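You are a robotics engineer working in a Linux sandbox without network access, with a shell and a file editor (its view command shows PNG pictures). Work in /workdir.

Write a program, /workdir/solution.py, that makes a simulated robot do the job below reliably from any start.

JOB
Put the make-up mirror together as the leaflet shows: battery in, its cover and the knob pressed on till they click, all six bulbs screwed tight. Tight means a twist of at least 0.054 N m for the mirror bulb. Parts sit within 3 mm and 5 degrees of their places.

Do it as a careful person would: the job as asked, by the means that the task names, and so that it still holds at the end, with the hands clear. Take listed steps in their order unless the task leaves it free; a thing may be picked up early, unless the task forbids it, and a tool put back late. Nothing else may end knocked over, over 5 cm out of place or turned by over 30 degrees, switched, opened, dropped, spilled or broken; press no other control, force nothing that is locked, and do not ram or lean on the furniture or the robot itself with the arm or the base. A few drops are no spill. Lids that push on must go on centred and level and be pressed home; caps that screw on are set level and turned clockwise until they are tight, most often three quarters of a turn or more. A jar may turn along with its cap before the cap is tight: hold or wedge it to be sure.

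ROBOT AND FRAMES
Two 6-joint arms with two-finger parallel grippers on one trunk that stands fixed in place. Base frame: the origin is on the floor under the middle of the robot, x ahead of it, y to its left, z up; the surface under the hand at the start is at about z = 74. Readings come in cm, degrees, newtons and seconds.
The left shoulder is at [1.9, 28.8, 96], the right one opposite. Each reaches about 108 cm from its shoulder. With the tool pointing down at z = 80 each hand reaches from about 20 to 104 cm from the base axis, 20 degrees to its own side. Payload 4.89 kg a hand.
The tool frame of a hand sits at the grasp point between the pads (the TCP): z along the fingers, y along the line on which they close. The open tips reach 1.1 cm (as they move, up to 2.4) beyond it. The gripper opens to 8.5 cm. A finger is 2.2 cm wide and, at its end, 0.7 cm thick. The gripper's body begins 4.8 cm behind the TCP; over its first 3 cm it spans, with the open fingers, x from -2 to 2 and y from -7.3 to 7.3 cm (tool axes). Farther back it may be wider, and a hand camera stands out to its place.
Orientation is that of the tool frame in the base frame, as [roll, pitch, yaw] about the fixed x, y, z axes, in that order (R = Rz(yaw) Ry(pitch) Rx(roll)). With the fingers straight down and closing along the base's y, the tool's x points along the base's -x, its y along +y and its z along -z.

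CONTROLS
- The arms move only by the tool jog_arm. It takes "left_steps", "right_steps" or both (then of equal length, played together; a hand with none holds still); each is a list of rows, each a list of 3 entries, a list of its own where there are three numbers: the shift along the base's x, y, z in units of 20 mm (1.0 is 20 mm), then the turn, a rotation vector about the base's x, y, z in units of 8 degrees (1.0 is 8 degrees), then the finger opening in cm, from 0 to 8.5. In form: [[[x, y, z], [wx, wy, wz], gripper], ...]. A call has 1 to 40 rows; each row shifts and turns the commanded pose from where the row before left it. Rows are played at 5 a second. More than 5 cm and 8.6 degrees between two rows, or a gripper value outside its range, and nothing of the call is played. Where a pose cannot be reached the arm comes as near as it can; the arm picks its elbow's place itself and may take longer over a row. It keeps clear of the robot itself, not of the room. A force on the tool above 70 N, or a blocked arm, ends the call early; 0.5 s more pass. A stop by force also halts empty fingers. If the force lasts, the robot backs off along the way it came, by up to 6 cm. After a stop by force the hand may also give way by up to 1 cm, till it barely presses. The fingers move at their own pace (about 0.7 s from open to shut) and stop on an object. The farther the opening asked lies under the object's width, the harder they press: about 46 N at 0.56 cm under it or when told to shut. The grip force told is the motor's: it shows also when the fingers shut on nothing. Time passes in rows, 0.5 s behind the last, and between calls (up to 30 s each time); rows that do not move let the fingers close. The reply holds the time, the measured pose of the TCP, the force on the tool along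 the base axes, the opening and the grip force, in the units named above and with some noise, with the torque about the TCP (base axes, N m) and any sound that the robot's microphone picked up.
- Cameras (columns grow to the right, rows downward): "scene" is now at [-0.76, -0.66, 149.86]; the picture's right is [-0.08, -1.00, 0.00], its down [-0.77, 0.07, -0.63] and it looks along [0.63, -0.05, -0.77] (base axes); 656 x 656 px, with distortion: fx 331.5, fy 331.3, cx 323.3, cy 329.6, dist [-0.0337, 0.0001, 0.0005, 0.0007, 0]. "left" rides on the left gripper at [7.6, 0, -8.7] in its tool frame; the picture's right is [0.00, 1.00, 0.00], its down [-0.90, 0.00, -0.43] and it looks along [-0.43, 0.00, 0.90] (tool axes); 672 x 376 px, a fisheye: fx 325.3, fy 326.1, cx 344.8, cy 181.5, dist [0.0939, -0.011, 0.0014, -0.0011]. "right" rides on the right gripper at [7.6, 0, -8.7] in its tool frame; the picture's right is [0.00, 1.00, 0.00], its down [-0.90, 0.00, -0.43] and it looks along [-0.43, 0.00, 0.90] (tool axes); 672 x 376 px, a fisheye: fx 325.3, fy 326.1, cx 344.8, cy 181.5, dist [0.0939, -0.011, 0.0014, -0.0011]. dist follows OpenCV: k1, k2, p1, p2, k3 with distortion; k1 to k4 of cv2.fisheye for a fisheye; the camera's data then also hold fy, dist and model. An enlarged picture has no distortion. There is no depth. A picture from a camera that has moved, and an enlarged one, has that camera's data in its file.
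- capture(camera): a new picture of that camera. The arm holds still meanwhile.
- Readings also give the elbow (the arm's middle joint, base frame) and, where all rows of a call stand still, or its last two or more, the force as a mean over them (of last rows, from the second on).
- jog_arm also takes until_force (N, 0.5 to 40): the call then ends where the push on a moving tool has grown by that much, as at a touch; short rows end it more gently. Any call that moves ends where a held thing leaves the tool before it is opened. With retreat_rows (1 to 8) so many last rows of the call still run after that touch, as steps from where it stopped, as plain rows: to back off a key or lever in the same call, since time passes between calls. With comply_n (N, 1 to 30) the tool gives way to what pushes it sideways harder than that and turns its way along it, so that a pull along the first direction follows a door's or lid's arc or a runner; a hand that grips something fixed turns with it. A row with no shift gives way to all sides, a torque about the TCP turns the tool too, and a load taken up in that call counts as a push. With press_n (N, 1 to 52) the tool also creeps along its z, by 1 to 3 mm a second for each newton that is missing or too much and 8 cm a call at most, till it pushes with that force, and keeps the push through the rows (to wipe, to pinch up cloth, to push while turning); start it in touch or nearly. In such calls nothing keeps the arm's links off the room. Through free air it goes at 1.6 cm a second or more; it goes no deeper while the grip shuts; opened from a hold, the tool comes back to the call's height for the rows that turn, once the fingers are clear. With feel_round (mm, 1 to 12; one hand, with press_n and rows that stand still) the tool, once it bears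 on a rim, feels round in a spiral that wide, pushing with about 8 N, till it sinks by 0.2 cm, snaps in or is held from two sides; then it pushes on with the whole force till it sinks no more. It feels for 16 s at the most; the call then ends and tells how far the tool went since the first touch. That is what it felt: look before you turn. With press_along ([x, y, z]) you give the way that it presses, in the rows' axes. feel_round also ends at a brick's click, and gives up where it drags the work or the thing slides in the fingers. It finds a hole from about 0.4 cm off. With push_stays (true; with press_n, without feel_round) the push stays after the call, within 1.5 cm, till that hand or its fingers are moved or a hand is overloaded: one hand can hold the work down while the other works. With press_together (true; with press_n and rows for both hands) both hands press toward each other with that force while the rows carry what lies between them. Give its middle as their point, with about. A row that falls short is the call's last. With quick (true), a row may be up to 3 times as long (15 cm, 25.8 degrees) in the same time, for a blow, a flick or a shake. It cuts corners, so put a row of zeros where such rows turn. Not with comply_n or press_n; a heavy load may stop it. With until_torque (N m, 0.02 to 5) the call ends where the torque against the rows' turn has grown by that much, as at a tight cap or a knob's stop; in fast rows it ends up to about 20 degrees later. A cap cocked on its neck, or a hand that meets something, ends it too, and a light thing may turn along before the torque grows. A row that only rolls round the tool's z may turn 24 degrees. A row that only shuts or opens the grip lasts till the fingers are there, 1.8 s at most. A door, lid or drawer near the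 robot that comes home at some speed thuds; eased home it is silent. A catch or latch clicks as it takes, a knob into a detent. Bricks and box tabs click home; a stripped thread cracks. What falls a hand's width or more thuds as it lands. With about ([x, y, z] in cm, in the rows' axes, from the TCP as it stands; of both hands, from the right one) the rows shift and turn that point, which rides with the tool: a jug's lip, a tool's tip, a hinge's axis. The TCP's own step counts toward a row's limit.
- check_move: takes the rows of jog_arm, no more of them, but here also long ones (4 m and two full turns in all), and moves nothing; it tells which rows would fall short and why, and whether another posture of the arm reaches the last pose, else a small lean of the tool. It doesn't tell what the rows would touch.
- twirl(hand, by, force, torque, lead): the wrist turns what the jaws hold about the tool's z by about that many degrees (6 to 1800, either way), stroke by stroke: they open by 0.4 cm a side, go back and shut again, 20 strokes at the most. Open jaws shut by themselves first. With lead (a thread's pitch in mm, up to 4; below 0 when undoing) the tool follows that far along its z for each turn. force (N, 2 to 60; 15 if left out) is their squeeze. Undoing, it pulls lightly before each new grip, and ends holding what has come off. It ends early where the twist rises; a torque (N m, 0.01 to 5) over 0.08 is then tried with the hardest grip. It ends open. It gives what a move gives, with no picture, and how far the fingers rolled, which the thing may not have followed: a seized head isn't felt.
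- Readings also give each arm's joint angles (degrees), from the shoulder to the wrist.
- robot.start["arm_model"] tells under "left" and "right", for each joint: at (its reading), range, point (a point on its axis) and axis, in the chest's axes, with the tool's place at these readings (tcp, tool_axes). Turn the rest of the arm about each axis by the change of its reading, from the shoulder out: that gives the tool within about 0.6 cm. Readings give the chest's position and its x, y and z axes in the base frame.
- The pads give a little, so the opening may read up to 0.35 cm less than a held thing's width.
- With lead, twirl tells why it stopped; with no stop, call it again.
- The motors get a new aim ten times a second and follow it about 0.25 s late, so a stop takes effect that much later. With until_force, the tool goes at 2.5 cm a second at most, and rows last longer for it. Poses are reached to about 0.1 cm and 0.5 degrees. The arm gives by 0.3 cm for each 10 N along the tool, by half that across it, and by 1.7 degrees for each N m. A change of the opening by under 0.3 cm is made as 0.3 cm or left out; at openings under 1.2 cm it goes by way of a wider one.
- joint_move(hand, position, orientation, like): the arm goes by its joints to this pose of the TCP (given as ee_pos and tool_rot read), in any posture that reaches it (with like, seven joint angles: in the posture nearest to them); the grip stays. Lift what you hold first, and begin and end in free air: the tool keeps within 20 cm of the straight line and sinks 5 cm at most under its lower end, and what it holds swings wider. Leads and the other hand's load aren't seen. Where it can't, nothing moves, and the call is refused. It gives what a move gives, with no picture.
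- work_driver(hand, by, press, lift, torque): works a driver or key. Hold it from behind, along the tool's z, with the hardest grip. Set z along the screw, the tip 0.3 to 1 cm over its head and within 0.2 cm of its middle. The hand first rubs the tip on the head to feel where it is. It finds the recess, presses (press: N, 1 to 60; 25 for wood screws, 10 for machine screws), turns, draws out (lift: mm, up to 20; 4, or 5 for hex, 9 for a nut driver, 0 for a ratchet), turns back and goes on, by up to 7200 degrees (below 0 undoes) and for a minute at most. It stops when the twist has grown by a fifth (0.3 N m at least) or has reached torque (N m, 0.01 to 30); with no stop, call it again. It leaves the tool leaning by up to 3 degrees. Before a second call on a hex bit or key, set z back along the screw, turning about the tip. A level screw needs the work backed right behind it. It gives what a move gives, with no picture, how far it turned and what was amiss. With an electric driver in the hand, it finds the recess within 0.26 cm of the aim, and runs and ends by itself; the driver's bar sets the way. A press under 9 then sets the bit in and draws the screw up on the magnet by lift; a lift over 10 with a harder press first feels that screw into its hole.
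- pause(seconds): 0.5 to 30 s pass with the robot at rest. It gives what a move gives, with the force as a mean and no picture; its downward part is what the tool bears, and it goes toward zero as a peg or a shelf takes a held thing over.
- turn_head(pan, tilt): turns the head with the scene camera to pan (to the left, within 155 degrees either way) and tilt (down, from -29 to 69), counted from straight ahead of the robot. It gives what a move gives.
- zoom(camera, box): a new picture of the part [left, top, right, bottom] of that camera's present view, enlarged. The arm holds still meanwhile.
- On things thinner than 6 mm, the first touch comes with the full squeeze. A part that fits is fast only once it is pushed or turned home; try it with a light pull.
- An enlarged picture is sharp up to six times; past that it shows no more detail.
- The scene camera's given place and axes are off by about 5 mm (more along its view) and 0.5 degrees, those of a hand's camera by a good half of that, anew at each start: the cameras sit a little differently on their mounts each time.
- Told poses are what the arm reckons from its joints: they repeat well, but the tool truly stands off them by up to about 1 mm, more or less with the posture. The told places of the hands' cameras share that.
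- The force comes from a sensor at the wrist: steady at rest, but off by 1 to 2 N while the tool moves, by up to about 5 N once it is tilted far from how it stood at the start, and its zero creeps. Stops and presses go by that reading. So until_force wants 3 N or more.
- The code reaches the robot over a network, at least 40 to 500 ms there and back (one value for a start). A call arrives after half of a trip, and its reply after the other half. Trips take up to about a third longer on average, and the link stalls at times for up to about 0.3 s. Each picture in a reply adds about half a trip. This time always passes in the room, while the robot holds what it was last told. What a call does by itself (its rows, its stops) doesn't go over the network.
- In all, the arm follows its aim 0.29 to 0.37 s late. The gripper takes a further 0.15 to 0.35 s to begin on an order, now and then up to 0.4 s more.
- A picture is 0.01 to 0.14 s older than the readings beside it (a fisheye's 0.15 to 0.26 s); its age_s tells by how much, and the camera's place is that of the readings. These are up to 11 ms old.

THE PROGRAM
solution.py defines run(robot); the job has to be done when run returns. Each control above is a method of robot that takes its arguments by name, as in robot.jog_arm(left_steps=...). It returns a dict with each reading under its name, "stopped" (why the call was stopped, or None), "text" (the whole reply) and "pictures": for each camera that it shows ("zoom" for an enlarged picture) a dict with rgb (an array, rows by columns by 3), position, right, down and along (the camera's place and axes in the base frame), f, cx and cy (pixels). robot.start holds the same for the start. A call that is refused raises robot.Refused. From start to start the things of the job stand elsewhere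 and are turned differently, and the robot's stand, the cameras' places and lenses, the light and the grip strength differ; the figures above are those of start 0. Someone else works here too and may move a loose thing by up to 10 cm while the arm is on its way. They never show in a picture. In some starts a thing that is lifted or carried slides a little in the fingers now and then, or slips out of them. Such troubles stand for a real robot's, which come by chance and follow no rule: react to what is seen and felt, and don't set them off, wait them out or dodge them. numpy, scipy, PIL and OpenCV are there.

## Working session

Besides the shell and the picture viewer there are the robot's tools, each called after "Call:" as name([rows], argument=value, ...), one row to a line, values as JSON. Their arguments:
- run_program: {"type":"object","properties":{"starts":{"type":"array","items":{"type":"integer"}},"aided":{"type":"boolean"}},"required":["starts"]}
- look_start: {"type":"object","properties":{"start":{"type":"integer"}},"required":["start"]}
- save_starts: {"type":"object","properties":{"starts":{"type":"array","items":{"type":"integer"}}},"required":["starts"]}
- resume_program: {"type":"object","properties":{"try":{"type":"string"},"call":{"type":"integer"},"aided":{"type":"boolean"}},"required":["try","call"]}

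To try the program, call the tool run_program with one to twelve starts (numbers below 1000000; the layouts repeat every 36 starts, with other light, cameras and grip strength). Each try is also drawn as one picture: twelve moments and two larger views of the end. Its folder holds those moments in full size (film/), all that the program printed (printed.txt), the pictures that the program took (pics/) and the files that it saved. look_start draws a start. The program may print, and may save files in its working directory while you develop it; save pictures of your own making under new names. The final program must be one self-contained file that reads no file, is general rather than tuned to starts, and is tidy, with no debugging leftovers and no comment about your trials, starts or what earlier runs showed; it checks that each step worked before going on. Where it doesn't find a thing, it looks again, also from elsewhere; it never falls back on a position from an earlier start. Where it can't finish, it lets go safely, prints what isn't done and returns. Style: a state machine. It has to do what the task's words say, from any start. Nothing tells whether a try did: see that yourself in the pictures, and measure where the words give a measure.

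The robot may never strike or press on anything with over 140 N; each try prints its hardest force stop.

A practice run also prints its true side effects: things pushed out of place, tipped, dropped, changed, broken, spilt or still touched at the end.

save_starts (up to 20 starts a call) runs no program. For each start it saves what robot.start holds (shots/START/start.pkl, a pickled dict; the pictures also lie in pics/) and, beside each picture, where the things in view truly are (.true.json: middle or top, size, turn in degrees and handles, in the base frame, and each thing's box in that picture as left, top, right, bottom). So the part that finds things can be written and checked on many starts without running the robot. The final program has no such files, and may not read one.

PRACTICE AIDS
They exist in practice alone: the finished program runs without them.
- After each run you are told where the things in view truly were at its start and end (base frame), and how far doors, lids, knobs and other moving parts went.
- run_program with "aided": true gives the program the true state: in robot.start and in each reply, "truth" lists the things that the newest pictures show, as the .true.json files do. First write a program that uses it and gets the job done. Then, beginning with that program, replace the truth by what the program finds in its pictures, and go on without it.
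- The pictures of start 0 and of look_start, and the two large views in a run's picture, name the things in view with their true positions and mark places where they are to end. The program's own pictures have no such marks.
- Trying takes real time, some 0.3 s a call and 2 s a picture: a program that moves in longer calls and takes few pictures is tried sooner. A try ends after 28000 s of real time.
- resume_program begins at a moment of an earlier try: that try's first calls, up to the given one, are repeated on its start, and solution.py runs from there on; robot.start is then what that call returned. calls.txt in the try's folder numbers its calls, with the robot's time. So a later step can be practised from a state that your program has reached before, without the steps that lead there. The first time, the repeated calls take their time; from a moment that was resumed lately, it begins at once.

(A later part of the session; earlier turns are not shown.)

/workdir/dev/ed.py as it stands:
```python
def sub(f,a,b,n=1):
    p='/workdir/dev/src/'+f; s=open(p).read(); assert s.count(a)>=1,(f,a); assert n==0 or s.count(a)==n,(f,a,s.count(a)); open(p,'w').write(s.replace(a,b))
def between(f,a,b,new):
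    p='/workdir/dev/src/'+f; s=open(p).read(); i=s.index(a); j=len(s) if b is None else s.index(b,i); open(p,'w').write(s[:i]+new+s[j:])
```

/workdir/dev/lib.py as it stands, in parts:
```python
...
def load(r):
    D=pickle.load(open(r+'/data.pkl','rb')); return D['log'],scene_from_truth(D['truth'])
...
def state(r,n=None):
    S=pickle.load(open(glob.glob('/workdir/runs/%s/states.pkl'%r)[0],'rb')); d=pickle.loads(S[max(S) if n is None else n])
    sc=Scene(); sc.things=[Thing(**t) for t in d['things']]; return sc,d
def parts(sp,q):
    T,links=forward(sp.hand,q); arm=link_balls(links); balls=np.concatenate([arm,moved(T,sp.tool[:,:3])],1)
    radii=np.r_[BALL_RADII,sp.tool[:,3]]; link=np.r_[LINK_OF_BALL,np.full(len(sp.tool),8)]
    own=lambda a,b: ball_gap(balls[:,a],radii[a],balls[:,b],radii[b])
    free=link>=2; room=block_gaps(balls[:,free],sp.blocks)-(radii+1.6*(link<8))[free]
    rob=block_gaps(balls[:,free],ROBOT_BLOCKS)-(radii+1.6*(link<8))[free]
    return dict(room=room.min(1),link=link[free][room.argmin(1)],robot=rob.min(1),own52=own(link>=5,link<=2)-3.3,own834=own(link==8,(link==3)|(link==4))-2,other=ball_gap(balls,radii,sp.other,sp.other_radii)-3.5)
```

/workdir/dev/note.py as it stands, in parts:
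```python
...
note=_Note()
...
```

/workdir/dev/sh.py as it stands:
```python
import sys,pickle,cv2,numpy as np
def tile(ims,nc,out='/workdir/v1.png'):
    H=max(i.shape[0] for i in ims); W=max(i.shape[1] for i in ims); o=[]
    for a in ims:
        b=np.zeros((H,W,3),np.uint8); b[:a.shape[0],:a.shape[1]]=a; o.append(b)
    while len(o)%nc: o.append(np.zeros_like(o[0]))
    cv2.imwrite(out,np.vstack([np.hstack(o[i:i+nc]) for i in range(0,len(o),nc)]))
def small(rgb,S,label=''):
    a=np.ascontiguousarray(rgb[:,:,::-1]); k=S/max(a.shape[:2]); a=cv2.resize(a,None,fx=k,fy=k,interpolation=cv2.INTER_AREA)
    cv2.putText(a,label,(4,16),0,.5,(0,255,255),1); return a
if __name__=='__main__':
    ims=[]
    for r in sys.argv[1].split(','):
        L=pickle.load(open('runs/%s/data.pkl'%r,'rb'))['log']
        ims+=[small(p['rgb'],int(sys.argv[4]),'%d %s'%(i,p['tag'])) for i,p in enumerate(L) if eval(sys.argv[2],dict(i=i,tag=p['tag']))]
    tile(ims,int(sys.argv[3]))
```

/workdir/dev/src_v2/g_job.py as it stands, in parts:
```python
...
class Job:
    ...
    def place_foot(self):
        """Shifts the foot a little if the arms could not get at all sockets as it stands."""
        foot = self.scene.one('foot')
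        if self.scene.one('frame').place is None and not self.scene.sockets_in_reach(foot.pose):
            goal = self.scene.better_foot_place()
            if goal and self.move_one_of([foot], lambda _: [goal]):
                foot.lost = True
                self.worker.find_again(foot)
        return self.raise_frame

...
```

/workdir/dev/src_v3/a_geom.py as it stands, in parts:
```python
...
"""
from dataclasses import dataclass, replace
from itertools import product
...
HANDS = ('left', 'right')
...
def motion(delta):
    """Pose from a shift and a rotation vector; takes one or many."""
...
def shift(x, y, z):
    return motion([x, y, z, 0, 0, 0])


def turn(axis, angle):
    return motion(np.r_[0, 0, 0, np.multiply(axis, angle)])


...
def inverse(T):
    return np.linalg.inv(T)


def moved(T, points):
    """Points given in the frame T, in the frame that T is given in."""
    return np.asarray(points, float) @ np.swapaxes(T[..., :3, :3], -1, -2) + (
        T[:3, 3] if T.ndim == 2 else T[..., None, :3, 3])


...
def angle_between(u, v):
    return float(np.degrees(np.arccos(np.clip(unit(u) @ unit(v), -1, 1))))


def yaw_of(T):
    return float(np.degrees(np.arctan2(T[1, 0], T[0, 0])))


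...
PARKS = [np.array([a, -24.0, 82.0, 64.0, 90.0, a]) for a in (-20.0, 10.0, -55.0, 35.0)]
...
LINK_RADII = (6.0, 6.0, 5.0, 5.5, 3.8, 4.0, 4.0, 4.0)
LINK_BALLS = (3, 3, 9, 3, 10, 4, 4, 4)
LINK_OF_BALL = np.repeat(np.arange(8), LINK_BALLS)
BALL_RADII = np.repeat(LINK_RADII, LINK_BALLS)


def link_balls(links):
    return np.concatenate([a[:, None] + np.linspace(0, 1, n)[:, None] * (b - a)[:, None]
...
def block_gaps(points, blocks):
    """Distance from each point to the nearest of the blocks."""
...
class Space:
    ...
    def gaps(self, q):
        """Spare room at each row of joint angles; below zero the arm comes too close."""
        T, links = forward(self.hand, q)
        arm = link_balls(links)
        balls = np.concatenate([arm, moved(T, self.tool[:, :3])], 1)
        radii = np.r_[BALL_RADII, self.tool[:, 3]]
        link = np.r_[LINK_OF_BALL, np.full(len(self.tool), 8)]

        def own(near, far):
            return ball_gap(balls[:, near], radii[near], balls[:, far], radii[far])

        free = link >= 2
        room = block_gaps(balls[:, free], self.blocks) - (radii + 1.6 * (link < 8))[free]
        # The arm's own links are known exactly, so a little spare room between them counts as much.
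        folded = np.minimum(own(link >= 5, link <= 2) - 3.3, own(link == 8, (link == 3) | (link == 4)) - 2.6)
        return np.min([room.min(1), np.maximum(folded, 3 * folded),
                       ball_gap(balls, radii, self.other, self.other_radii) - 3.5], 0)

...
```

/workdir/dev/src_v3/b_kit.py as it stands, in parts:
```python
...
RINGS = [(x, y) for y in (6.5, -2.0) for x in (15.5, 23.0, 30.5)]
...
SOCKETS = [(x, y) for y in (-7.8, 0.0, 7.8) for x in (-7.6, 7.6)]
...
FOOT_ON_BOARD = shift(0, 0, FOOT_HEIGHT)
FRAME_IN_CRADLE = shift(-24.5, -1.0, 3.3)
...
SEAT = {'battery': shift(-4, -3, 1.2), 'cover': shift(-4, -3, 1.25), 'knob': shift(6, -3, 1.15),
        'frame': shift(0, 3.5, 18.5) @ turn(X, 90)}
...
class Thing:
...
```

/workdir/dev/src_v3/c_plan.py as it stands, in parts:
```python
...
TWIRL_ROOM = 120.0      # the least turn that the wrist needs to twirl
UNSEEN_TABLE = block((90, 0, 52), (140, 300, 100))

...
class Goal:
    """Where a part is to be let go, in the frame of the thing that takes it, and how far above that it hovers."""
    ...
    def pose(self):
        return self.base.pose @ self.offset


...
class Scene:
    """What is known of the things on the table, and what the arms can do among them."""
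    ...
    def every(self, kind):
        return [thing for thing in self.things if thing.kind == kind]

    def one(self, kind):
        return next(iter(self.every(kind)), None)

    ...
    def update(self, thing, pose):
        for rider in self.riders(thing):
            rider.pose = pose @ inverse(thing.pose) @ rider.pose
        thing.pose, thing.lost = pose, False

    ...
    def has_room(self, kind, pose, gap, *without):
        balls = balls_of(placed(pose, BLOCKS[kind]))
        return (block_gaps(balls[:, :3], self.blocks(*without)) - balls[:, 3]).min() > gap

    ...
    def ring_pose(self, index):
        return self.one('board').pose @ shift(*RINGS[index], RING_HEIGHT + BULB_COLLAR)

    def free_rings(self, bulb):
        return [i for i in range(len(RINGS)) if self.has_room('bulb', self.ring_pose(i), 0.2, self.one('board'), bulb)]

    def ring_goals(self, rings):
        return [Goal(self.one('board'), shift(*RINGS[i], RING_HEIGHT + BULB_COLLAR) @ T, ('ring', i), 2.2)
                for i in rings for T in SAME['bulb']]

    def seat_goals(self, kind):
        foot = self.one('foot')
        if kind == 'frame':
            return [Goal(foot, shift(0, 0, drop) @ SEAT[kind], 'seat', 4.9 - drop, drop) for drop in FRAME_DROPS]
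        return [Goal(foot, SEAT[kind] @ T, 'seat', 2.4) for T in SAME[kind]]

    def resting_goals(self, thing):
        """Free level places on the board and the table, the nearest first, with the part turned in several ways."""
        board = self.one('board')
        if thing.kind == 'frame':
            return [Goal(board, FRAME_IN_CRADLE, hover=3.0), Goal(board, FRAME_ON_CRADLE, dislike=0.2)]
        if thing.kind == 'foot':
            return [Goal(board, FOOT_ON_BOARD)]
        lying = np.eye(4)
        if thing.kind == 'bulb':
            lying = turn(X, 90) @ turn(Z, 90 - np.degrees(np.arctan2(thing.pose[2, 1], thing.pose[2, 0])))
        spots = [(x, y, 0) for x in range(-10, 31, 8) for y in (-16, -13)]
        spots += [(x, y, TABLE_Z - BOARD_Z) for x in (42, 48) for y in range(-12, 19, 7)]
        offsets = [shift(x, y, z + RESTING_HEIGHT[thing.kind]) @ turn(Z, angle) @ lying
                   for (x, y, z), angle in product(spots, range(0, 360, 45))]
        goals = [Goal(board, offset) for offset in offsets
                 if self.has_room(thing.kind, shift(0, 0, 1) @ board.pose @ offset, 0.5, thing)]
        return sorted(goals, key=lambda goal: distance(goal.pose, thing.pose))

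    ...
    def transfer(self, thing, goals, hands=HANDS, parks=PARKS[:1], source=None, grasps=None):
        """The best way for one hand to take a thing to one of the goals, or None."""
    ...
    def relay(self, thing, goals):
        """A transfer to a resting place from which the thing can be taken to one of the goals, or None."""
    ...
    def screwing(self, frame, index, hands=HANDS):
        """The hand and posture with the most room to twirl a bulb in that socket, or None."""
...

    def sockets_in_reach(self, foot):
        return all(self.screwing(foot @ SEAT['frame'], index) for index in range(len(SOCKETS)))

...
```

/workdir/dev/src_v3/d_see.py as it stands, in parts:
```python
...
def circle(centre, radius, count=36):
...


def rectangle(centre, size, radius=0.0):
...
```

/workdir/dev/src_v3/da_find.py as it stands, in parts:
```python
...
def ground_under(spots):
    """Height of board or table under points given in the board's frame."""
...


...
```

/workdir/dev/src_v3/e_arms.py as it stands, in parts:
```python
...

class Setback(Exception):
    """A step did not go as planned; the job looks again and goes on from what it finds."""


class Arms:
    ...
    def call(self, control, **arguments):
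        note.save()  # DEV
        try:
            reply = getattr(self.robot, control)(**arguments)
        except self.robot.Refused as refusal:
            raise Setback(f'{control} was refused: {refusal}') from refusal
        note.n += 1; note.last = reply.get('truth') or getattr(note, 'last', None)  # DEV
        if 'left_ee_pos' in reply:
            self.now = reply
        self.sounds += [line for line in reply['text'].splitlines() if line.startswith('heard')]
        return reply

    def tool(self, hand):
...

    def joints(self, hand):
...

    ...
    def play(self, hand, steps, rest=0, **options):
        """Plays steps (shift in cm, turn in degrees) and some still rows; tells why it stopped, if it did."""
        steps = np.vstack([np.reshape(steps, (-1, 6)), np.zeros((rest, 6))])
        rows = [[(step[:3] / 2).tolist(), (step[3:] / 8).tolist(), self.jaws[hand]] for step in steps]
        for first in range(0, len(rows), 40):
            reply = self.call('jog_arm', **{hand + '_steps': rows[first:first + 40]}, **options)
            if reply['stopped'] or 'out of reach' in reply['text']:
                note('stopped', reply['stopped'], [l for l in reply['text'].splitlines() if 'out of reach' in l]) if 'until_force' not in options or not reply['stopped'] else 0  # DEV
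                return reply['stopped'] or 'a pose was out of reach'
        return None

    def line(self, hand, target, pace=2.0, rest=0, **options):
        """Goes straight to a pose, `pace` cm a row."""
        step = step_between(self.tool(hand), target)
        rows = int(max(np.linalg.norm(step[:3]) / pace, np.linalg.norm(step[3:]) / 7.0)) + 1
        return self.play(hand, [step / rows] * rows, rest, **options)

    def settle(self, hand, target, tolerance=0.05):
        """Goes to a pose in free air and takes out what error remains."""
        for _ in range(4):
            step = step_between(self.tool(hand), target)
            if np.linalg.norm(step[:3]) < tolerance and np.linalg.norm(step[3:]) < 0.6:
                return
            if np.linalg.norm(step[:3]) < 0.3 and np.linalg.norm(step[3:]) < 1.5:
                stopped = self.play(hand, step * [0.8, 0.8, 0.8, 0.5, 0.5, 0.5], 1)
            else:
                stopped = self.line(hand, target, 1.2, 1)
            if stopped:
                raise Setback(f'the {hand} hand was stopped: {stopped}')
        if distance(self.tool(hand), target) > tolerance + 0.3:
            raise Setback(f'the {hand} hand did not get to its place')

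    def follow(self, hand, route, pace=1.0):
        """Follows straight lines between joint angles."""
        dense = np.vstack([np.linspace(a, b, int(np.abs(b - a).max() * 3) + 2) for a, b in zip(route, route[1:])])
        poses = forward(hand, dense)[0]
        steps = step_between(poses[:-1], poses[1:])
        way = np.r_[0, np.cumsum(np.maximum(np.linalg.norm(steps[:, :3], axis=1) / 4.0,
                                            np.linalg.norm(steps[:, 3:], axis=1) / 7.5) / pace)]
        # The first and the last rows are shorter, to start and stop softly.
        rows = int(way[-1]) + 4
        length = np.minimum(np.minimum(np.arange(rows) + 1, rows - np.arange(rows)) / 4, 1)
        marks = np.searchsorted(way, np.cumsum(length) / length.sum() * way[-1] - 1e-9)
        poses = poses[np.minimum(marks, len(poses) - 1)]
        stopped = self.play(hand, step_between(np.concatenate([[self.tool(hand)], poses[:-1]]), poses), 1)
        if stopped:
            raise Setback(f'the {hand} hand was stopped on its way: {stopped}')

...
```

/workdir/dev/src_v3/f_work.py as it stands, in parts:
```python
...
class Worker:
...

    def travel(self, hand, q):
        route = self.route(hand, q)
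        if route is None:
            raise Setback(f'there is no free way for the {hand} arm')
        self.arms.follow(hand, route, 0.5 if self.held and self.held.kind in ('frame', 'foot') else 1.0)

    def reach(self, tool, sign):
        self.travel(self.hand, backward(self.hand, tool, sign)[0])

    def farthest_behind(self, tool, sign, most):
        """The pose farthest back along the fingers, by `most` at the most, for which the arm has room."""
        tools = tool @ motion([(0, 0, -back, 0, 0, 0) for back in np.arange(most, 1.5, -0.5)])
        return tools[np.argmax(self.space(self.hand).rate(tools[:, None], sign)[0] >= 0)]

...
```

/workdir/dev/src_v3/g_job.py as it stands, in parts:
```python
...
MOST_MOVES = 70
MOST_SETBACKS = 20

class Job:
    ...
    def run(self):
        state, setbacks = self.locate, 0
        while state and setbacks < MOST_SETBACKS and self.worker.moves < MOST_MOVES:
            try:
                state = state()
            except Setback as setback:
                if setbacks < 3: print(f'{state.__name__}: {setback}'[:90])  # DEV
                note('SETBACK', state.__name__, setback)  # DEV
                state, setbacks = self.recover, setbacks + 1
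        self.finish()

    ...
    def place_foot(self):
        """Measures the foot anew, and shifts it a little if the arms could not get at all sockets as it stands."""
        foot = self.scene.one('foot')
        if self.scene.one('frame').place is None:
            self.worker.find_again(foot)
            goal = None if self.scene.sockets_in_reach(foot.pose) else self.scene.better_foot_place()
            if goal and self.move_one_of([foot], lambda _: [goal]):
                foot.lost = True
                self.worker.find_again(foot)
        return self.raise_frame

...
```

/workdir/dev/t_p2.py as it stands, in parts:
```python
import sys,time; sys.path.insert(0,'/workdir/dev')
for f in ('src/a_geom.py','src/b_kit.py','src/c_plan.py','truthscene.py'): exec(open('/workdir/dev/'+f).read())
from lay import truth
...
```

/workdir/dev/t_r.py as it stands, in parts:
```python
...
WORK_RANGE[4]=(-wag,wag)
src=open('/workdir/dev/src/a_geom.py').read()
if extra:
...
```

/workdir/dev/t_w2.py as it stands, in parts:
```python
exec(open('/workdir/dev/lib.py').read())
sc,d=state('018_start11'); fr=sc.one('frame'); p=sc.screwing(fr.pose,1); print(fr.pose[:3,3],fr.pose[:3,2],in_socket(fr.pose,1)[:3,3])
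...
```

```bash
cd /workdir; grep -h "out of reach" runs/02[0-3]_*/notes.txt | grep stopped | cut -c1-330; cat dev/note.py; cat dev/ed.py
```

```text
274 c127 stopped None ["left hand out of reach, approached as far as the arm can: row 26 (row 26: the arm would meet the robot's body; short by 0.4 cm and 1.0 degrees)"]
274 c127 SETBACK stand_bulbs the left hand was stopped on its way: a pose was out of reach
276 c128 stopped None ["left hand out of reach, approached as far as the arm can: row 1 (row 1: the arm would meet the robot's body; short by 0.7 cm and 1.0 degrees)"]
276 c128 SETBACK stand_bulbs the left hand was stopped on its way: a pose was out of reach
278 c129 stopped None ["left hand out of reach, approached as far as the arm can: row 1 (row 1: the arm would meet the robot's body; short by 0.6 cm and 1.0 degrees)"]
278 c129 SETBACK stand_bulbs the left hand was stopped on its way: a pose was out of reach
281 c130 stopped None ["left hand out of reach, approached as far as the arm can: row 1 (row 1: the arm would meet the robot's body; short by 0.7 cm and 1.0 degrees)"]
281 c130 SETBACK stand_bulbs the left hand was stopped on its way: a pose was out of reach
283 c131 stopped None ["left hand out of reach, approached as far as the arm can: row 1 (row 1: the arm would meet the robot's body; short by 0.7 cm and 1.0 degrees)"]
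283 c131 SETBACK stand_bulbs the left hand was stopped on its way: a pose was out of reach
285 c132 stopped None ["left hand out of reach, approached as far as the arm can: row 1 (row 1: the arm would meet the robot's body; short by 0.7 cm and 1.0 degrees)"]
285 c132 SETBACK stand_bulbs the left hand was stopped on its way: a pose was out of reach
287 c133 stopped None ["left hand out of reach, approached as far as the arm can: row 1 (row 1: the arm would meet the robot's body; short by 0.7 cm and 1.0 degrees)"]
287 c133 SETBACK stand_bulbs the left hand was stopped on its way: a pose was out of reach
289 c134 stopped None ["left hand out of reach, approached as far as the arm can: row 1 (row 1: the arm would meet the robot's body; short by 0.7 cm and 1.0 degrees)"]
289 c134 SETBACK stand_bulbs the left hand was stopped on its way: a pose was out of reach
291 c135 stopped None ["left hand out of reach, approached as far as the arm can: row 1 (row 1: the arm would meet the robot's body; short by 0.7 cm and 1.0 degrees)"]
291 c135 SETBACK stand_bulbs the left hand was stopped on its way: a pose was out of reach
294 c136 stopped None ["left hand out of reach, approached as far as the arm can: row 1 (row 1: the arm would meet the robot's body; short by 0.7 cm and 1.0 degrees)"]
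294 c136 SETBACK stand_bulbs the left hand was stopped on its way: a pose was out of reach
296 c137 stopped None ["left hand out of reach, approached as far as the arm can: row 1 (row 1: the arm would meet the robot's body; short by 0.7 cm and 1.0 degrees)"]
296 c137 SETBACK stand_bulbs the left hand was stopped on its way: a pose was out of reach
298 c138 stopped None ["left hand out of reach, approached as far as the arm can: row 1 (row 1: the arm would meet the robot's body; short by 0.7 cm and 1.0 degrees)"]
298 c138 SETBACK stand_bulbs the left hand was stopped on its way: a pose was out of reach
833 c352 stopped None ["left hand out of reach, approached as far as the arm can: row 30 (row 30: the arm would meet the robot's body; short by 0.5 cm and 0.0 degrees)"]
833 c352 SETBACK screw_bulbs the left hand was stopped on its way: a pose was out of reach
1184 c466 stopped None ["left hand out of reach, approached as far as the arm can: row 1 (row 1: the arm would meet the robot's body; short by 0.9 cm and 0.0 degrees)"]
1184 c466 SETBACK screw_bulbs the left hand was stopped on its way: a pose was out of reach
1185 c467 stopped None ["left hand out of reach, approached as far as the arm can: row 1 (row 1: the arm would meet the robot's body; short by 1.0 cm and 0.0 degrees)"]
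1185 c467 SETBACK screw_bulbs the left hand was stopped on its way: a pose was out of reach
1186 c468 stopped None ["left hand out of reach, approached as far as the arm can: row 1 (row 1: the arm would meet the robot's body; short by 1.0 cm and 0.0 degrees)"]
1186 c468 SETBACK screw_bulbs the left hand was stopped on its way: a pose was out of reach
1187 c469 stopped None ["left hand out of reach, approached as far as the arm can: row 1 (row 1: the arm would meet the robot's body; short by 1.0 cm and 0.0 degrees)"]
1187 c469 SETBACK screw_bulbs the left hand was stopped on its way: a pose was out of reach
1188 c470 stopped None ["left hand out of reach, approached as far as the arm can: row 1 (row 1: the arm would meet the robot's body; short by 1.0 cm and 0.0 degrees)"]
1188 c470 SETBACK screw_bulbs the left hand was stopped on its way: a pose was out of reach
1190 c471 stopped None ["left hand out of reach, approached as far as the arm can: row 1 (row 1: the arm would meet the robot's body; short by 1.0 cm and 0.0 degrees)"]
1190 c471 SETBACK screw_bulbs the left hand was stopped on its way: a pose was out of reach
1191 c472 stopped None ["left hand out of reach, approached as far as the arm can: row 1 (row 1: the arm would meet the robot's body; short by 1.0 cm and 0.0 degrees)"]
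1191 c472 SETBACK screw_bulbs the left hand was stopped on its way: a pose was out of reach
1192 c473 stopped None ["left hand out of reach, approached as far as the arm can: row 1 (row 1: the arm would meet the robot's body; short by 1.0 cm and 0.0 degrees)"]
1192 c473 SETBACK screw_bulbs the left hand was stopped on its way: a pose was out of reach
1193 c474 stopped None ["left hand out of reach, approached as far as the arm can: row 1 (row 1: the arm would meet the robot's body; short by 1.0 cm and 0.0 degrees)"]
1193 c474 SETBACK screw_bulbs the left hand was stopped on its way: a pose was out of reach
1194 c475 stopped None ["left hand out of reach, approached as far as the arm can: row 1 (row 1: the arm would meet the robot's body; short by 1.0 cm and 0.0 degrees)"]
1194 c475 SETBACK screw_bulbs the left hand was stopped on its way: a pose was out of reach
1195 c476 stopped None ["left hand out of reach, approached as far as the arm can: row 1 (row 1: the arm would meet the robot's body; short by 1.0 cm and 0.0 degrees)"]
1195 c476 SETBACK screw_bulbs the left hand was stopped on its way: a pose was out of reach
1196 c477 stopped None ["left hand out of reach, approached as far as the arm can: row 1 (row 1: the arm would meet the robot's body; short by 1.0 cm and 0.0 degrees)"]
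646 c275 stopped None ["left hand out of reach, approached as far as the arm can: row 40 (row 40: the arm can't take that pose from this posture; short by 0.5 cm and 3.0 degrees)"]
646 c275 SETBACK raise_frame the left hand was stopped on its way: a pose was out of reach
938 c329 stopped None ["left hand out of reach, approached as far as the arm can: row 38 (row 38: the arm can't take that pose from this posture; short by 0.5 cm and 4.0 degrees)"]
938 c329 SETBACK screw_bulbs the left hand was stopped on its way: a pose was out of reach
992 c351 stopped None ["left hand out of reach, approached as far as the arm can: row 27 (row 27: the arm can't take that pose from this posture; short by 0.3 cm and 2.0 degrees)"]
992 c351 SETBACK screw_bulbs the left hand was stopped on its way: a pose was out of reach
1175 c462 stopped None ["left hand out of reach, approached as far as the arm can: row 11 (row 11: the arm can't take that pose from this posture; short by 0.4 cm and 2.0 degrees)"]
1175 c462 SETBACK screw_bulbs the left hand was stopped on its way: a pose was out of reach
import pickle, time
class _Note:
    def __init__(s): s.log=[]; s.truth=[]; s.worker=None; s.n=0
    def start(s,robot): s.truth=list(robot.start.get('truth') or []); s.f=open('notes.txt','w')
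    def fmt(s,v):
        if isinstance(v,np.ndarray):
            if v.shape==(4,4): return '%s@%.0f'%(s.fmt(v[:3,3]),yaw_of(v))
            return '['+' '.join('%.2f'%x for x in v.ravel())+']'
        if isinstance(v,(float,np.floating)): return '%.2f'%v
        return str(v)
    def __call__(s,*a,view=None,items=()):
        if not hasattr(s,'f'): return
        now=s.worker.arms.now if s.worker else {}
        txt=' '.join(s.fmt(v) for v in a)
        names={'battery':'mirror battery','cover':'battery cover','knob':'dimmer knob','bulb':'mirror bulb','frame':'mirror frame','foot':'mirror foot','leaflet':'mirror leaflet'}
        off={'bulb':(0,0,-.87),'frame':(0,-3.5,.6),'foot':(0,0,1.0),'leaflet':(0,0,13.3)}
        for k,T in items:
            c=[t for t in (getattr(s,'last',None) or []) if t['name']==names.get(k)]
            if c:
                p=moved(T,off.get(k,(0,0,0))); t=min(c,key=lambda t:np.linalg.norm(p-t['centre']))
                txt+=' |%s err %s tilt %d/%d'%(k[:3],s.fmt(p-t['centre']),t['tilt'],angle_between(T[:3,2],Z))
        if view is not None:
            s.log.append(dict(view.picture,hand=view.hand,tool=view.tool,opening=s.worker.arms.opening(view.hand),mount=s.worker.arms.mount_error[view.hand],items=list(items),tag=txt,things=[(t.kind,t.pose,t.place) for t in s.worker.scene.things]))
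            s.log[-1]['rgb']=cv2.imencode('.jpg',view.picture['rgb'],[1,97])[1]
            txt+=' #%d'%(len(s.log)-1)
        s.f.write('%d c%d %s\n'%(now.get('clock',0),s.n,txt)); s.f.flush()
    def save(s):
        w=s.worker; th=w.scene.things
        s.states=getattr(s,'states',{})
        s.states[s.n]=pickle.dumps(dict(things=[dict(t.__dict__) for t in th],mount=w.arms.mount_error,jaws=w.arms.jaws,hand=w.hand,held=th.index(w.held) if w.held in th else None,hold=w.hold,width=w.width,lens={h:dict(l,rgb=np.zeros((376,672,0))) for h,l in w.arms.lens.items() if h in HANDS}))
    def restore(s,w):
        if RESUME is None: return False
        import base64
        s.n=RESUME[0]; d=pickle.loads(base64.b64decode(RESUME[1])); w.scene.things=[Thing(**{k:v for k,v in t.items() if k!='failures'}) for t in d['things']]; w.calibrated=list(HANDS); w.arms.mount_error=d['mount']; w.arms.jaws=d['jaws']; w.hand=d['hand']
        w.held=None if d['held'] is None else w.scene.things[d['held']]; w.hold=d['hold']; w.width=d['width']; w.arms.lens=d['lens']; return True
    def end(s):
        pickle.dump(getattr(s,'states',{}),open('states.pkl','wb'))
        pickle.dump(s.log,open('log.pkl','wb')); s('end cpu %.0f'%time.process_time())
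note=_Note()
RESUME=None
def sub(f,a,b,n=1):
    p='/workdir/dev/src/'+f; s=open(p).read(); assert s.count(a)>=1,(f,a); assert n==0 or s.count(a)==n,(f,a,s.count(a)); open(p,'w').write(s.replace(a,b))
def between(f,a,b,new):
    p='/workdir/dev/src/'+f; s=open(p).read(); i=s.index(a); j=len(s) if b is None else s.index(b,i); open(p,'w').write(s[:i]+new+s[j:])
```

```bash
cd /workdir; python - <<'E'
exec(open('dev/ed.py').read())
# forearm
sub('a_geom.py',"""BALL_RADII = np.repeat(LINK_RADII, LINK_BALLS)
""","""BALL_RADII = np.repeat(LINK_RADII, LINK_BALLS)
# What the links keep clear around them; the forearm's housing stands well out beyond the wrist.
BALL_MARGINS = np.where(LINK_OF_BALL == 4, 2.6, 1.6) + 1.3 * (np.diff(LINK_OF_BALL, append=8) * LINK_OF_BALL == 4)
""")
sub('a_geom.py',"""        room = block_gaps(balls[:, free], self.blocks) - (radii + 1.6 * (link < 8))[free]
""","""        room = block_gaps(balls[:, free], self.blocks) - np.r_[BALL_RADII + BALL_MARGINS, self.tool[:, 3]][free]
""")
# resting tilt
between('c_plan.py',"        lying = np.eye(4)\n","        spots = [(x, y, 0)","""        lying = np.eye(4)
        if thing.kind == 'bulb':        # it lies level, or tilted with its thread on the ground
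            tilt = angle_between(thing.pose[:3, 2], Z)
            lying = shift(0, 0, 0.12) @ turn(X, tilt) if 60 < tilt < 80 else turn(X, 90)
            lying = lying @ turn(Z, 90 - np.degrees(np.arctan2(thing.pose[2, 1], thing.pose[2, 0])))
""")
# foot place
between('c_plan.py',"    def sockets_in_reach",None,'''    def suits_the_arms(self, foot_pose, sways):
        """Whether, with the foot so placed, the frame can be stood in it and all its sockets got at as it sways."""
        trial = deepcopy(self)
        trial.update(trial.one('foot'), foot_pose)
        frame, goals = trial.one('frame'), trial.seat_goals('frame')
        return (all(trial.screwing(foot_pose @ SEAT['frame'] @ sway, index)
                    for sway in sways for index in range(len(SOCKETS)))
                and bool(trial.transfer(frame, goals, parks=PARKS) or trial.relay(frame, goals)))

    def better_foot_place(self):
        """The nearest place for the foot that suits the arms; None if its own does, or none does."""
        board, foot = self.one('board'), self.one('foot')
        goals = [Goal(board, FOOT_ON_BOARD @ shift(x, y, 0) @ turn(Z, angle))
                 for angle, (x, y) in product(FOOT_TURNS, FOOT_SHIFTS)]
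        for sways in (FRAME_SWAYS, [np.eye(4)]):
            if self.suits_the_arms(foot.pose, sways):
                return None
            for goal in goals:
                if (self.has_room('foot', shift(0, 0, 0.8) @ goal.pose, 0.2, foot)
                        and self.suits_the_arms(goal.pose, sways) and self.transfer(foot, [goal], parks=PARKS)):
                    return goal
        return None
''')
sub('c_plan.py',"UNSEEN_TABLE = block","""FRAME_SWAYS = motion([(0, 0, 0.6, 2, 1, 0), (0, 0, 0.6, -2, -1, 0), (0, 0, -0.6, 0, 0, 0)])
FOOT_SHIFTS = [(0, 4.2), (2, 3.7), (-2, 3.7), (3.5, 2.3), (4.2, 0), (-4.2, 0), (0, -4.2), (0, 2), (0, 0)]
FOOT_TURNS = (0, 10, -10, 24, -24, 40, -40, 55, -55)
UNSEEN_TABLE = block""")
sub('a_geom.py',"from dataclasses import","from copy import deepcopy\nfrom dataclasses import")
sub('g_job.py',"goal = None if self.scene.sockets_in_reach(foot.pose) else self.scene.better_foot_place()","goal = self.scene.better_foot_place()")
# play / follow
between('e_arms.py',"            if reply['stopped'] or 'out of reach' in reply['text']:","    def line(",'''            leant, short = 'leant on' in reply['text'], 'out of reach' in reply['text']
            if reply['stopped'] or leant or short:
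                note('stopped', reply['stopped']) if 'until_force' not in options or not reply['stopped'] else 0  # DEV
                return reply['stopped'] or ('the arm leant on something' if leant else FELL_SHORT)
        return None

''')
sub('e_arms.py','''class Setback(Exception):''','''FELL_SHORT = 'a pose was out of reach'


class Setback(Exception):''')
sub('e_arms.py','''        """Follows straight lines between joint angles."""''','''        """Follows straight lines between joint angles; tells whether the arm could keep to them."""''')
sub('e_arms.py','''        if stopped:
            raise Setback(f'the {hand} hand was stopped on its way: {stopped}')
''','''        if stopped not in (None, FELL_SHORT):
            raise Setback(f'the {hand} hand was stopped on its way: {stopped}')
        return stopped is None
''')
between('f_work.py',"    def travel(self, hand, q):","    def reach(",'''    def travel(self, hand, q):
        """Goes to these joint angles; where the arm strays from the way, that is planned anew."""
        pace = 0.5 if self.held and self.held.kind in ('frame', 'foot') else 1.0
        for attempt in range(3):
            route = self.route(hand, q)
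            if route is None:
                break
            if self.arms.follow(hand, route, pace / (1 + attempt)):
                return
            note('strayed', self.arms.joints(hand), np.array(route))  # DEV
        raise Setback(f'there is no free way for the {hand} arm')

''')
sub('e_arms.py',"        if 'left_ee_pos' in reply:\n","        note.lines(reply, self.robot)  # DEV\n        if 'left_ee_pos' in reply:\n")
sub('g_job.py',"MOST_SETBACKS = 20","MOST_SETBACKS = 30")
sub('g_job.py',"""                if setbacks < 3: print(f'{state.__name__}: {setback}'[:90])  # DEV
""","""                print(f'{state.__name__}: {setback}')
""")
s=open('dev/note.py').read()
s=s.replace("    def save(s):","""    def lines(s,reply,robot):
        for l in reply['text'].splitlines():
            if not l.startswith(('clock','left_','right_','chest','head','heard','left joints','right joints','fingers rolled')) and 'since the first' not in l and '.png' not in l and 'push' not in l[:60] and 'twist' not in l: s('TEXT',l[:200])
        if 'left_joint angles' in reply: s.q={h:np.delete(np.array(reply[h+'_joint angles']),2) for h in HANDS}
    def save(s):""").replace("hand=w.hand,held","q=getattr(s,'q',None),hand=w.hand,held")
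open('dev/note.py','w').write(s)
s=open('dev/lib.py').read()
s=s.replace("(radii+1.6*(link<8))[free]","np.r_[BALL_RADII+BALL_MARGINS,sp.tool[:,3]][free]")
open('dev/lib.py','w').write(s)
E
python - <<'E'
exec(open('/workdir/dev/lib.py').read())
print(BALL_MARGINS)
sc,d=state('023_start38',243)
b=[b for b in sc.every('bulb') if b.place is None][0]
p=sc.relay(b,sc.ring_goals(sc.free_rings(b))); print(p and (p.hand,p.grasp.dislike,p.goal.offset[:3,3]))
E
cat > /tmp/t25.py <<'E'
import sys
exec(open('/workdir/dev/lib.py').read())
L=[(-90,*p) for p in ((44.5,18),(44.5,13),(49.5,13),(54.5,18),(54.5,13),(49.5,18),(54.5,53),(49.5,58),(49.5,53),(44.5,58),(44.5,53),(54.5,58),(39.5,18),(39.5,53),(59.5,18),(59.5,53))]
L+=[(-135,*p) for p in ((79.6,2.5),(90.2,13.1),(83.1,20.1),(83.1,13.1),(83.1,6),(79.6,9.5),(83.1,-1.1),(86.7,16.6),(86.7,2.5),(90.2,6))]
d=lambda p: 'none' if not p else '%s cost %.2f tilt %.0f drop %.1f'%(p.hand,p.cost,np.degrees(np.arcsin(-p.grasp.tool[1,2])),p.goal.dislike)
for yaw,fx,fy in L[int(sys.argv[1])::2]:
    t=time.time()
    sc=Scene(); board=shift(fx,fy,74.8)@turn(Z,yaw); foot=board@FOOT_ON_BOARD
    sc.things+=[Thing('board',board),Thing('foot',foot),Thing('frame',board@FRAME_IN_CRADLE),Thing('leaflet',board@shift(-2,25,-.8))]+[Thing(k,foot@SEAT[k],'seat') for k in ('battery','cover','knob')]
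    sc.things+=[Thing('bulb',sc.ring_pose(i),('ring',i)) for i in range(6)]
    g=sc.better_foot_place(); e='stay'
    if g: e='%s %d'%(g.offset[:2,3],yaw_of(g.offset)); sc.update(sc.one('foot'),g.pose)
    fr=sc.one('frame'); p=sc.transfer(fr,sc.seat_goals('frame'),parks=PARKS)
    print(yaw,fx,fy,e,'strict',sc.suits_the_arms(sc.one('foot').pose,FRAME_SWAYS),d(p),'%.0fs'%(time.time()-t),flush=True)
E
(python /tmp/t25.py 0 > /tmp/o0 & python /tmp/t25.py 1 > /tmp/o1; wait); cat /tmp/o0 /tmp/o1 | sort
```

```text
[1.6 1.6 1.6 1.6 1.6 1.6 1.6 1.6 1.6 1.6 1.6 1.6 1.6 1.6 1.6 1.6 1.6 1.6 2.6 2.6 2.6 2.6 2.6 2.6 2.6 2.6 2.6 3.9 1.6 1.6 1.6 1.6 1.6 1.6 1.6 1.6 1.6 1.6 1.6 1.6]
('right', 8.35, array([  6.  , -13.  ,   1.82]))
-135 79.6 2.5 stay strict True left cost 2.16 tilt 15 drop 0.9 2s
-135 79.6 9.5 stay strict True left cost 2.15 tilt 15 drop 0.9 2s
-135 83.1 -1.1 stay strict True left cost 3.48 tilt 10 drop 1.5 2s
-135 83.1 13.1 stay strict True left cost 2.42 tilt 15 drop 0.9 2s
-135 83.1 20.1 stay strict True left cost 2.37 tilt 15 drop 0.9 2s
-135 83.1 6 stay strict True left cost 2.57 tilt 15 drop 0.9 2s
-135 86.7 16.6 stay strict True left cost 3.81 tilt 10 drop 1.5 2s
-135 86.7 2.5 stay strict True left cost 5.82 tilt 2 drop 0.3 2s
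-135 90.2 13.1 stay strict True none 2s
-135 90.2 6 stay strict True none 2s
-90 39.5 18 [0. 2.] 55 strict True right cost 2.39 tilt 15 drop 0.9 6s
-90 39.5 53 [0.  4.2] -55 strict True left cost 1.43 tilt 15 drop 0.9 5s
-90 44.5 13 [0.  4.2] 0 strict True left cost 2.03 tilt 15 drop 0.9 2s
-90 44.5 18 [2.  3.7] 0 strict True left cost 2.06 tilt 15 drop 0.9 2s
-90 44.5 53 [0.  4.2] -40 strict True left cost 1.38 tilt 15 drop 0.9 3s
-90 44.5 58 [0.  4.2] -24 strict True left cost 1.45 tilt 15 drop 0.9 2s
-90 49.5 13 stay strict True left cost 2.06 tilt 15 drop 0.9 2s
-90 49.5 18 [0.  4.2] 0 strict True left cost 2.04 tilt 15 drop 0.9 3s
-90 49.5 53 [0.  4.2] -40 strict True left cost 1.39 tilt 15 drop 0.9 3s
-90 49.5 58 [0. 0.] -24 strict True left cost 1.49 tilt 15 drop 0.9 3s
-90 54.5 13 stay strict True left cost 2.25 tilt 20 drop 0.3 3s
-90 54.5 18 stay strict True left cost 2.34 tilt 15 drop 0.9 2s
-90 54.5 53 [0.  4.2] 0 strict True left cost 2.09 tilt 15 drop 0.9 1s
-90 54.5 58 [0.  4.2] 0 strict True left cost 2.08 tilt 15 drop 0.9 1s
-90 59.5 18 stay strict True left cost 2.31 tilt 15 drop 0.9 3s
-90 59.5 53 stay strict True left cost 2.10 tilt 15 drop 0.9 1s
```

```bash
cd /workdir; python - <<'E'
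exec(open('dev/ed.py').read())
between('a_geom.py',"# What the links keep clear around them","\n\ndef link_balls","""BALL_MARGINS = np.where(LINK_OF_BALL == 4, 2.6, 1.6)    # what the links keep clear around them
BALL_MARGINS[sum(LINK_BALLS[:5]) - 1] = 4.9             # the forearm's housing stands well out beyond the wrist
""")
E
(python /tmp/t25.py 0 > /tmp/o0 & python /tmp/t25.py 1 > /tmp/o1; wait); cat /tmp/o0 /tmp/o1 | sort; (python dev/t_mc.py 1 300 > /tmp/o0 & python dev/t_mc.py 2 300 > /tmp/o1; wait); cat /tmp/o0 /tmp/o1
```

```text
-135 79.6 2.5 stay strict True left cost 2.16 tilt 15 drop 0.9 2s
-135 79.6 9.5 stay strict True left cost 2.15 tilt 15 drop 0.9 2s
-135 83.1 -1.1 stay strict True left cost 3.48 tilt 10 drop 1.5 2s
-135 83.1 13.1 stay strict True left cost 2.42 tilt 15 drop 0.9 2s
-135 83.1 20.1 stay strict True left cost 2.37 tilt 15 drop 0.9 2s
-135 83.1 6 stay strict True left cost 2.57 tilt 15 drop 0.9 2s
-135 86.7 16.6 stay strict True left cost 3.81 tilt 10 drop 1.5 2s
-135 86.7 2.5 stay strict True left cost 5.82 tilt 2 drop 0.3 2s
-135 90.2 13.1 stay strict True none 2s
-135 90.2 6 stay strict True none 2s
-90 39.5 18 [0. 2.] 55 strict True right cost 2.39 tilt 15 drop 0.9 5s
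-90 39.5 53 [0.  4.2] -55 strict True left cost 1.43 tilt 15 drop 0.9 4s
-90 44.5 13 [0.  4.2] 0 strict True left cost 2.03 tilt 15 drop 0.9 2s
-90 44.5 18 [2.  3.7] 0 strict True left cost 2.06 tilt 15 drop 0.9 2s
-90 44.5 53 [0.  4.2] -40 strict True left cost 1.38 tilt 15 drop 0.9 3s
-90 44.5 58 [0.  4.2] -24 strict True left cost 1.45 tilt 15 drop 0.9 2s
-90 49.5 13 stay strict True left cost 2.06 tilt 15 drop 0.9 2s
-90 49.5 18 [0.  4.2] 0 strict True left cost 2.04 tilt 15 drop 0.9 2s
-90 49.5 53 [0.  4.2] -40 strict True left cost 1.39 tilt 15 drop 0.9 3s
-90 49.5 58 [0. 0.] -24 strict True left cost 1.49 tilt 15 drop 0.9 2s
-90 54.5 13 stay strict True left cost 2.25 tilt 20 drop 0.3 2s
-90 54.5 18 stay strict True left cost 2.34 tilt 15 drop 0.9 2s
-90 54.5 53 [0.  4.2] 0 strict True left cost 2.09 tilt 15 drop 0.9 1s
-90 54.5 58 [0.  4.2] 0 strict True left cost 2.08 tilt 15 drop 0.9 1s
-90 59.5 18 stay strict True left cost 2.31 tilt 15 drop 0.9 3s
-90 59.5 53 stay strict True left cost 2.10 tilt 15 drop 0.9 1s
[83.  6.] -135 [-12.6  13.8] [-0.8  0.6  0. ]
[83.  6.] -135 [-9.7  8.5] [-0.5 -0.8  0.3]
[80.  2.] -135 [-11.3   6.7] [-0.  -0.9  0.3]
[50. 13.] -90 [22.5 26.7] [-0.1 -0.9  0.3]
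{'direct': 610, 'relay3': 49, 'relay6': 8, 'none': 4}
[80.  2.] -135 [-9.3  8.6] [-0.9 -0.3  0. ]
{'direct': 605, 'relay3': 46, 'none': 1, 'relay6': 9}
```

```bash
cd /workdir; python - <<'E'
exec(open('/workdir/dev/lib.py').read())
S=pickle.load(open('/workdir/dev/layouts.pkl','rb')); print(len(S))
im=np.full((700,1200,3),255,np.uint8); P=lambda p:(int(550+p[0]*10),int(400-p[1]*10))
cv2.rectangle(im,P((-37,-20)),P((35,12)),(0,0,0)); cv2.rectangle(im,P((-10,-6.75)),P((10,6.75)),(0,0,0)); cv2.rectangle(im,P((-36,-12)),P((-13,10)),(0,0,0)); cv2.line(im,P((-23,16.7)),P((19,16.7)),(0,0,0))
for r in RINGS: cv2.circle(im,P(r),12,(0,0,0))
for v in S.values():
    for k,p,_ in v[4:]:
        T=inverse(v[0][1])@p; c={'bulb':(0,0,255),'battery':(0,160,0),'cover':(255,0,255),'knob':(255,0,0)}[k]
        cv2.circle(im,P(T[:2,3]),6,c,-1)
        if k=='bulb': cv2.line(im,P(T[:2,3]),P(moved(T,(0,0,-3.6))),c,2)
cv2.imwrite('v1.png',im)
E
```

```text
12
```

View /workdir/v1.png

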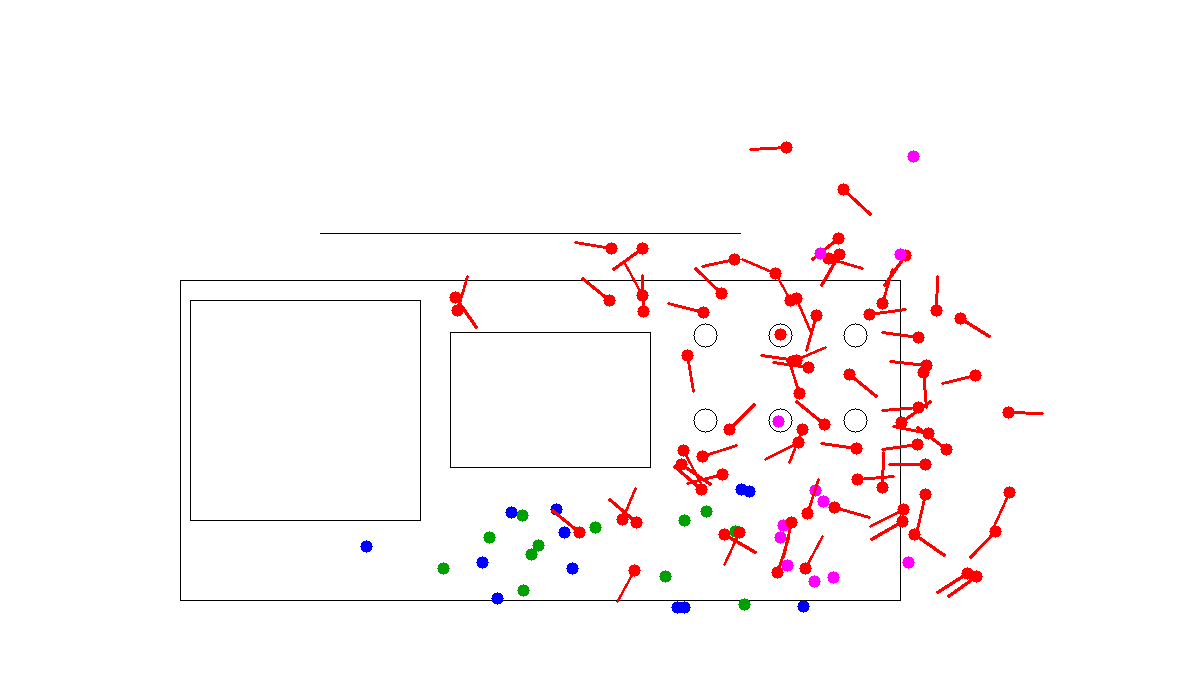

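```bash
cd /workdir; cat > /tmp/t26.py <<'E'
exec(open('/workdir/dev/lib.py').read())
S=pickle.load(open('/workdir/dev/layouts.pkl','rb')); rng=np.random.default_rng(int(sys.argv[1]))
cnt={}; t0=time.time()
def can(sc,b):
    g=sc.ring_goals(sc.free_rings(b)); return sc.transfer(b,g,parks=PARKS) or sc.relay(b,g)
while time.time()-t0<float(sys.argv[2]):
    v=S[list(S)[rng.integers(len(S))]]; sc=Scene(); sc.things=[Thing(*t) for t in v[:4]]; B=sc.things[0].pose
    sc.things+=[Thing(k,sc.one('foot').pose@SEAT[k],'seat') for k in ('battery','cover','knob')]
    xy=np.array([rng.uniform(-11.5,9),rng.uniform(8.3,15)]) if sys.argv[1]=='2' else np.array([-9.5,9.5])+rng.normal(0,1.5,2)
    tilt=90 if rng.random()<.6 else 69
    T=shift(*xy,ground_under(np.r_[xy,0])+1.7+.12*(tilt<80))@turn(Z,rng.uniform(0,360))@turn(X,tilt)
    if not sc.has_room('bulb',B@T,-0.35): continue
    b=Thing('bulb',B@T); sc.things.append(b)
    k='ok'
    if not can(sc,b):
        k='none'; foot=sc.one('foot'); own=foot.pose
        for s in ((3,-3),(0,-4.2),(4.2,0),(2,-8)):
            sc.update(foot,own@shift(*s,0))
            if can(sc,b): k='foot%s'%(s,); break
        if k=='none':
            sc.update(foot,own); sc.update(sc.one('frame'),own@SEAT['frame'])
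            if can(sc,b): k='after frame'
        print(B[:2,3].round(),round(yaw_of(B)),xy.round(1),T[:3,2].round(1),k,flush=True)
    cnt[k]=cnt.get(k,0)+1
print(cnt)
E
(python /tmp/t26.py 1 300 > /tmp/o0 & python /tmp/t26.py 2 300 > /tmp/o1; wait); tail -n 22 /tmp/o0; tail -n 22 /tmp/o1
```

```text
[90. 13.] -135 [-10.9   9.4] [-0.9 -0.4  0. ] foot(3, -3)
[90. 13.] -135 [-11.5  11.4] [0.2 1.  0. ] none
[83. 20.] -135 [-9.6  8.8] [0.9 0.5 0. ] foot(3, -3)
[83. 13.] -135 [-11.1   9.2] [-0.  1.  0.] foot(3, -3)
[83. 20.] -135 [-10.1   9. ] [0.4 0.9 0. ] foot(3, -3)
[80.  2.] -135 [-10.9   9.3] [-0.6 -0.8  0. ] foot(3, -3)
[80.  2.] -135 [-10.7   7.7] [0.5 0.8 0.4] foot(3, -3)
[83.  6.] -135 [-9.5  8.7] [0.9 0.5 0. ] foot(3, -3)
[90. 13.] -135 [-7.8  9.2] [ 1.  -0.2  0. ] foot(3, -3)
[83.  6.] -135 [-11.3  10.4] [ 0.3 -1.   0. ] none
[80.  2.] -135 [-11.1   7.9] [-0.1 -0.9  0.4] none
[90. 13.] -135 [-7.6  8.6] [-0.8 -0.4  0.4] foot(3, -3)
[83.  6.] -135 [-10.2   8.6] [-0.8 -0.4  0.4] foot(3, -3)
[90. 13.] -135 [-10.7  10.3] [-0.4 -0.9  0. ] none
[83.  6.] -135 [-10.4   9.4] [-0.7 -0.6  0.4] foot(3, -3)
[83.  6.] -135 [-10.9  10.9] [ 0.4 -0.9  0. ] none
[83.  6.] -135 [-10.   9.] [-0.8 -0.4  0.4] foot(3, -3)
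[83.  6.] -135 [-7.8  8.7] [-0.9 -0.5  0. ] foot(3, -3)
[83.  6.] -135 [-9.9 13.9] [0.9 0.4 0.4] none
[83.  6.] -135 [-10.9   8.2] [0.5 0.9 0. ] none
[90. 13.] -135 [-9.7  8.9] [0.7 0.7 0. ] foot(3, -3)
{'ok': 424, 'foot(3, -3)': 26, 'none': 14}
[90. 13.] -135 [-11.1  13.9] [0.3 1.  0. ] none
[90. 13.] -135 [ 3.6 14.8] [1.  0.1 0. ] foot(3, -3)
[83.  6.] -135 [-4.8 15. ] [-1.   0.1  0. ] foot(3, -3)
[54. 18.] -90 [-2.2 14. ] [-1.  -0.3  0. ] foot(3, -3)
[83.  6.] -135 [-9.5 13.7] [1.  0.2 0. ] none
[54. 18.] -90 [-1.5 14. ] [ 0.9 -0.   0.4] none
[54. 18.] -90 [-4.8 14.4] [-0.9  0.2  0.4] none
[83.  6.] -135 [-10.1  13.5] [0.2 1.  0. ] foot(3, -3)
[90. 13.] -135 [-4.8 13.8] [0.8 0.5 0. ] none
[90. 13.] -135 [-9.  13.5] [-0.8 -0.5  0.4] none
[44. 18.] -90 [ 0.9 13.6] [0.9 0.3 0.4] none
[90. 13.] -135 [-9.4  9.4] [-0.7 -0.6  0.4] foot(3, -3)
[90. 13.] -135 [ 0.5 13.6] [-0.8 -0.6  0. ] foot(3, -3)
[90. 13.] -135 [-11.1  14.1] [1.  0.1 0. ] none
[90. 13.] -135 [-6.6  9. ] [ 0.9 -0.4  0. ] foot(3, -3)
{'ok': 434, 'none': 8, 'foot(3, -3)': 7}
```

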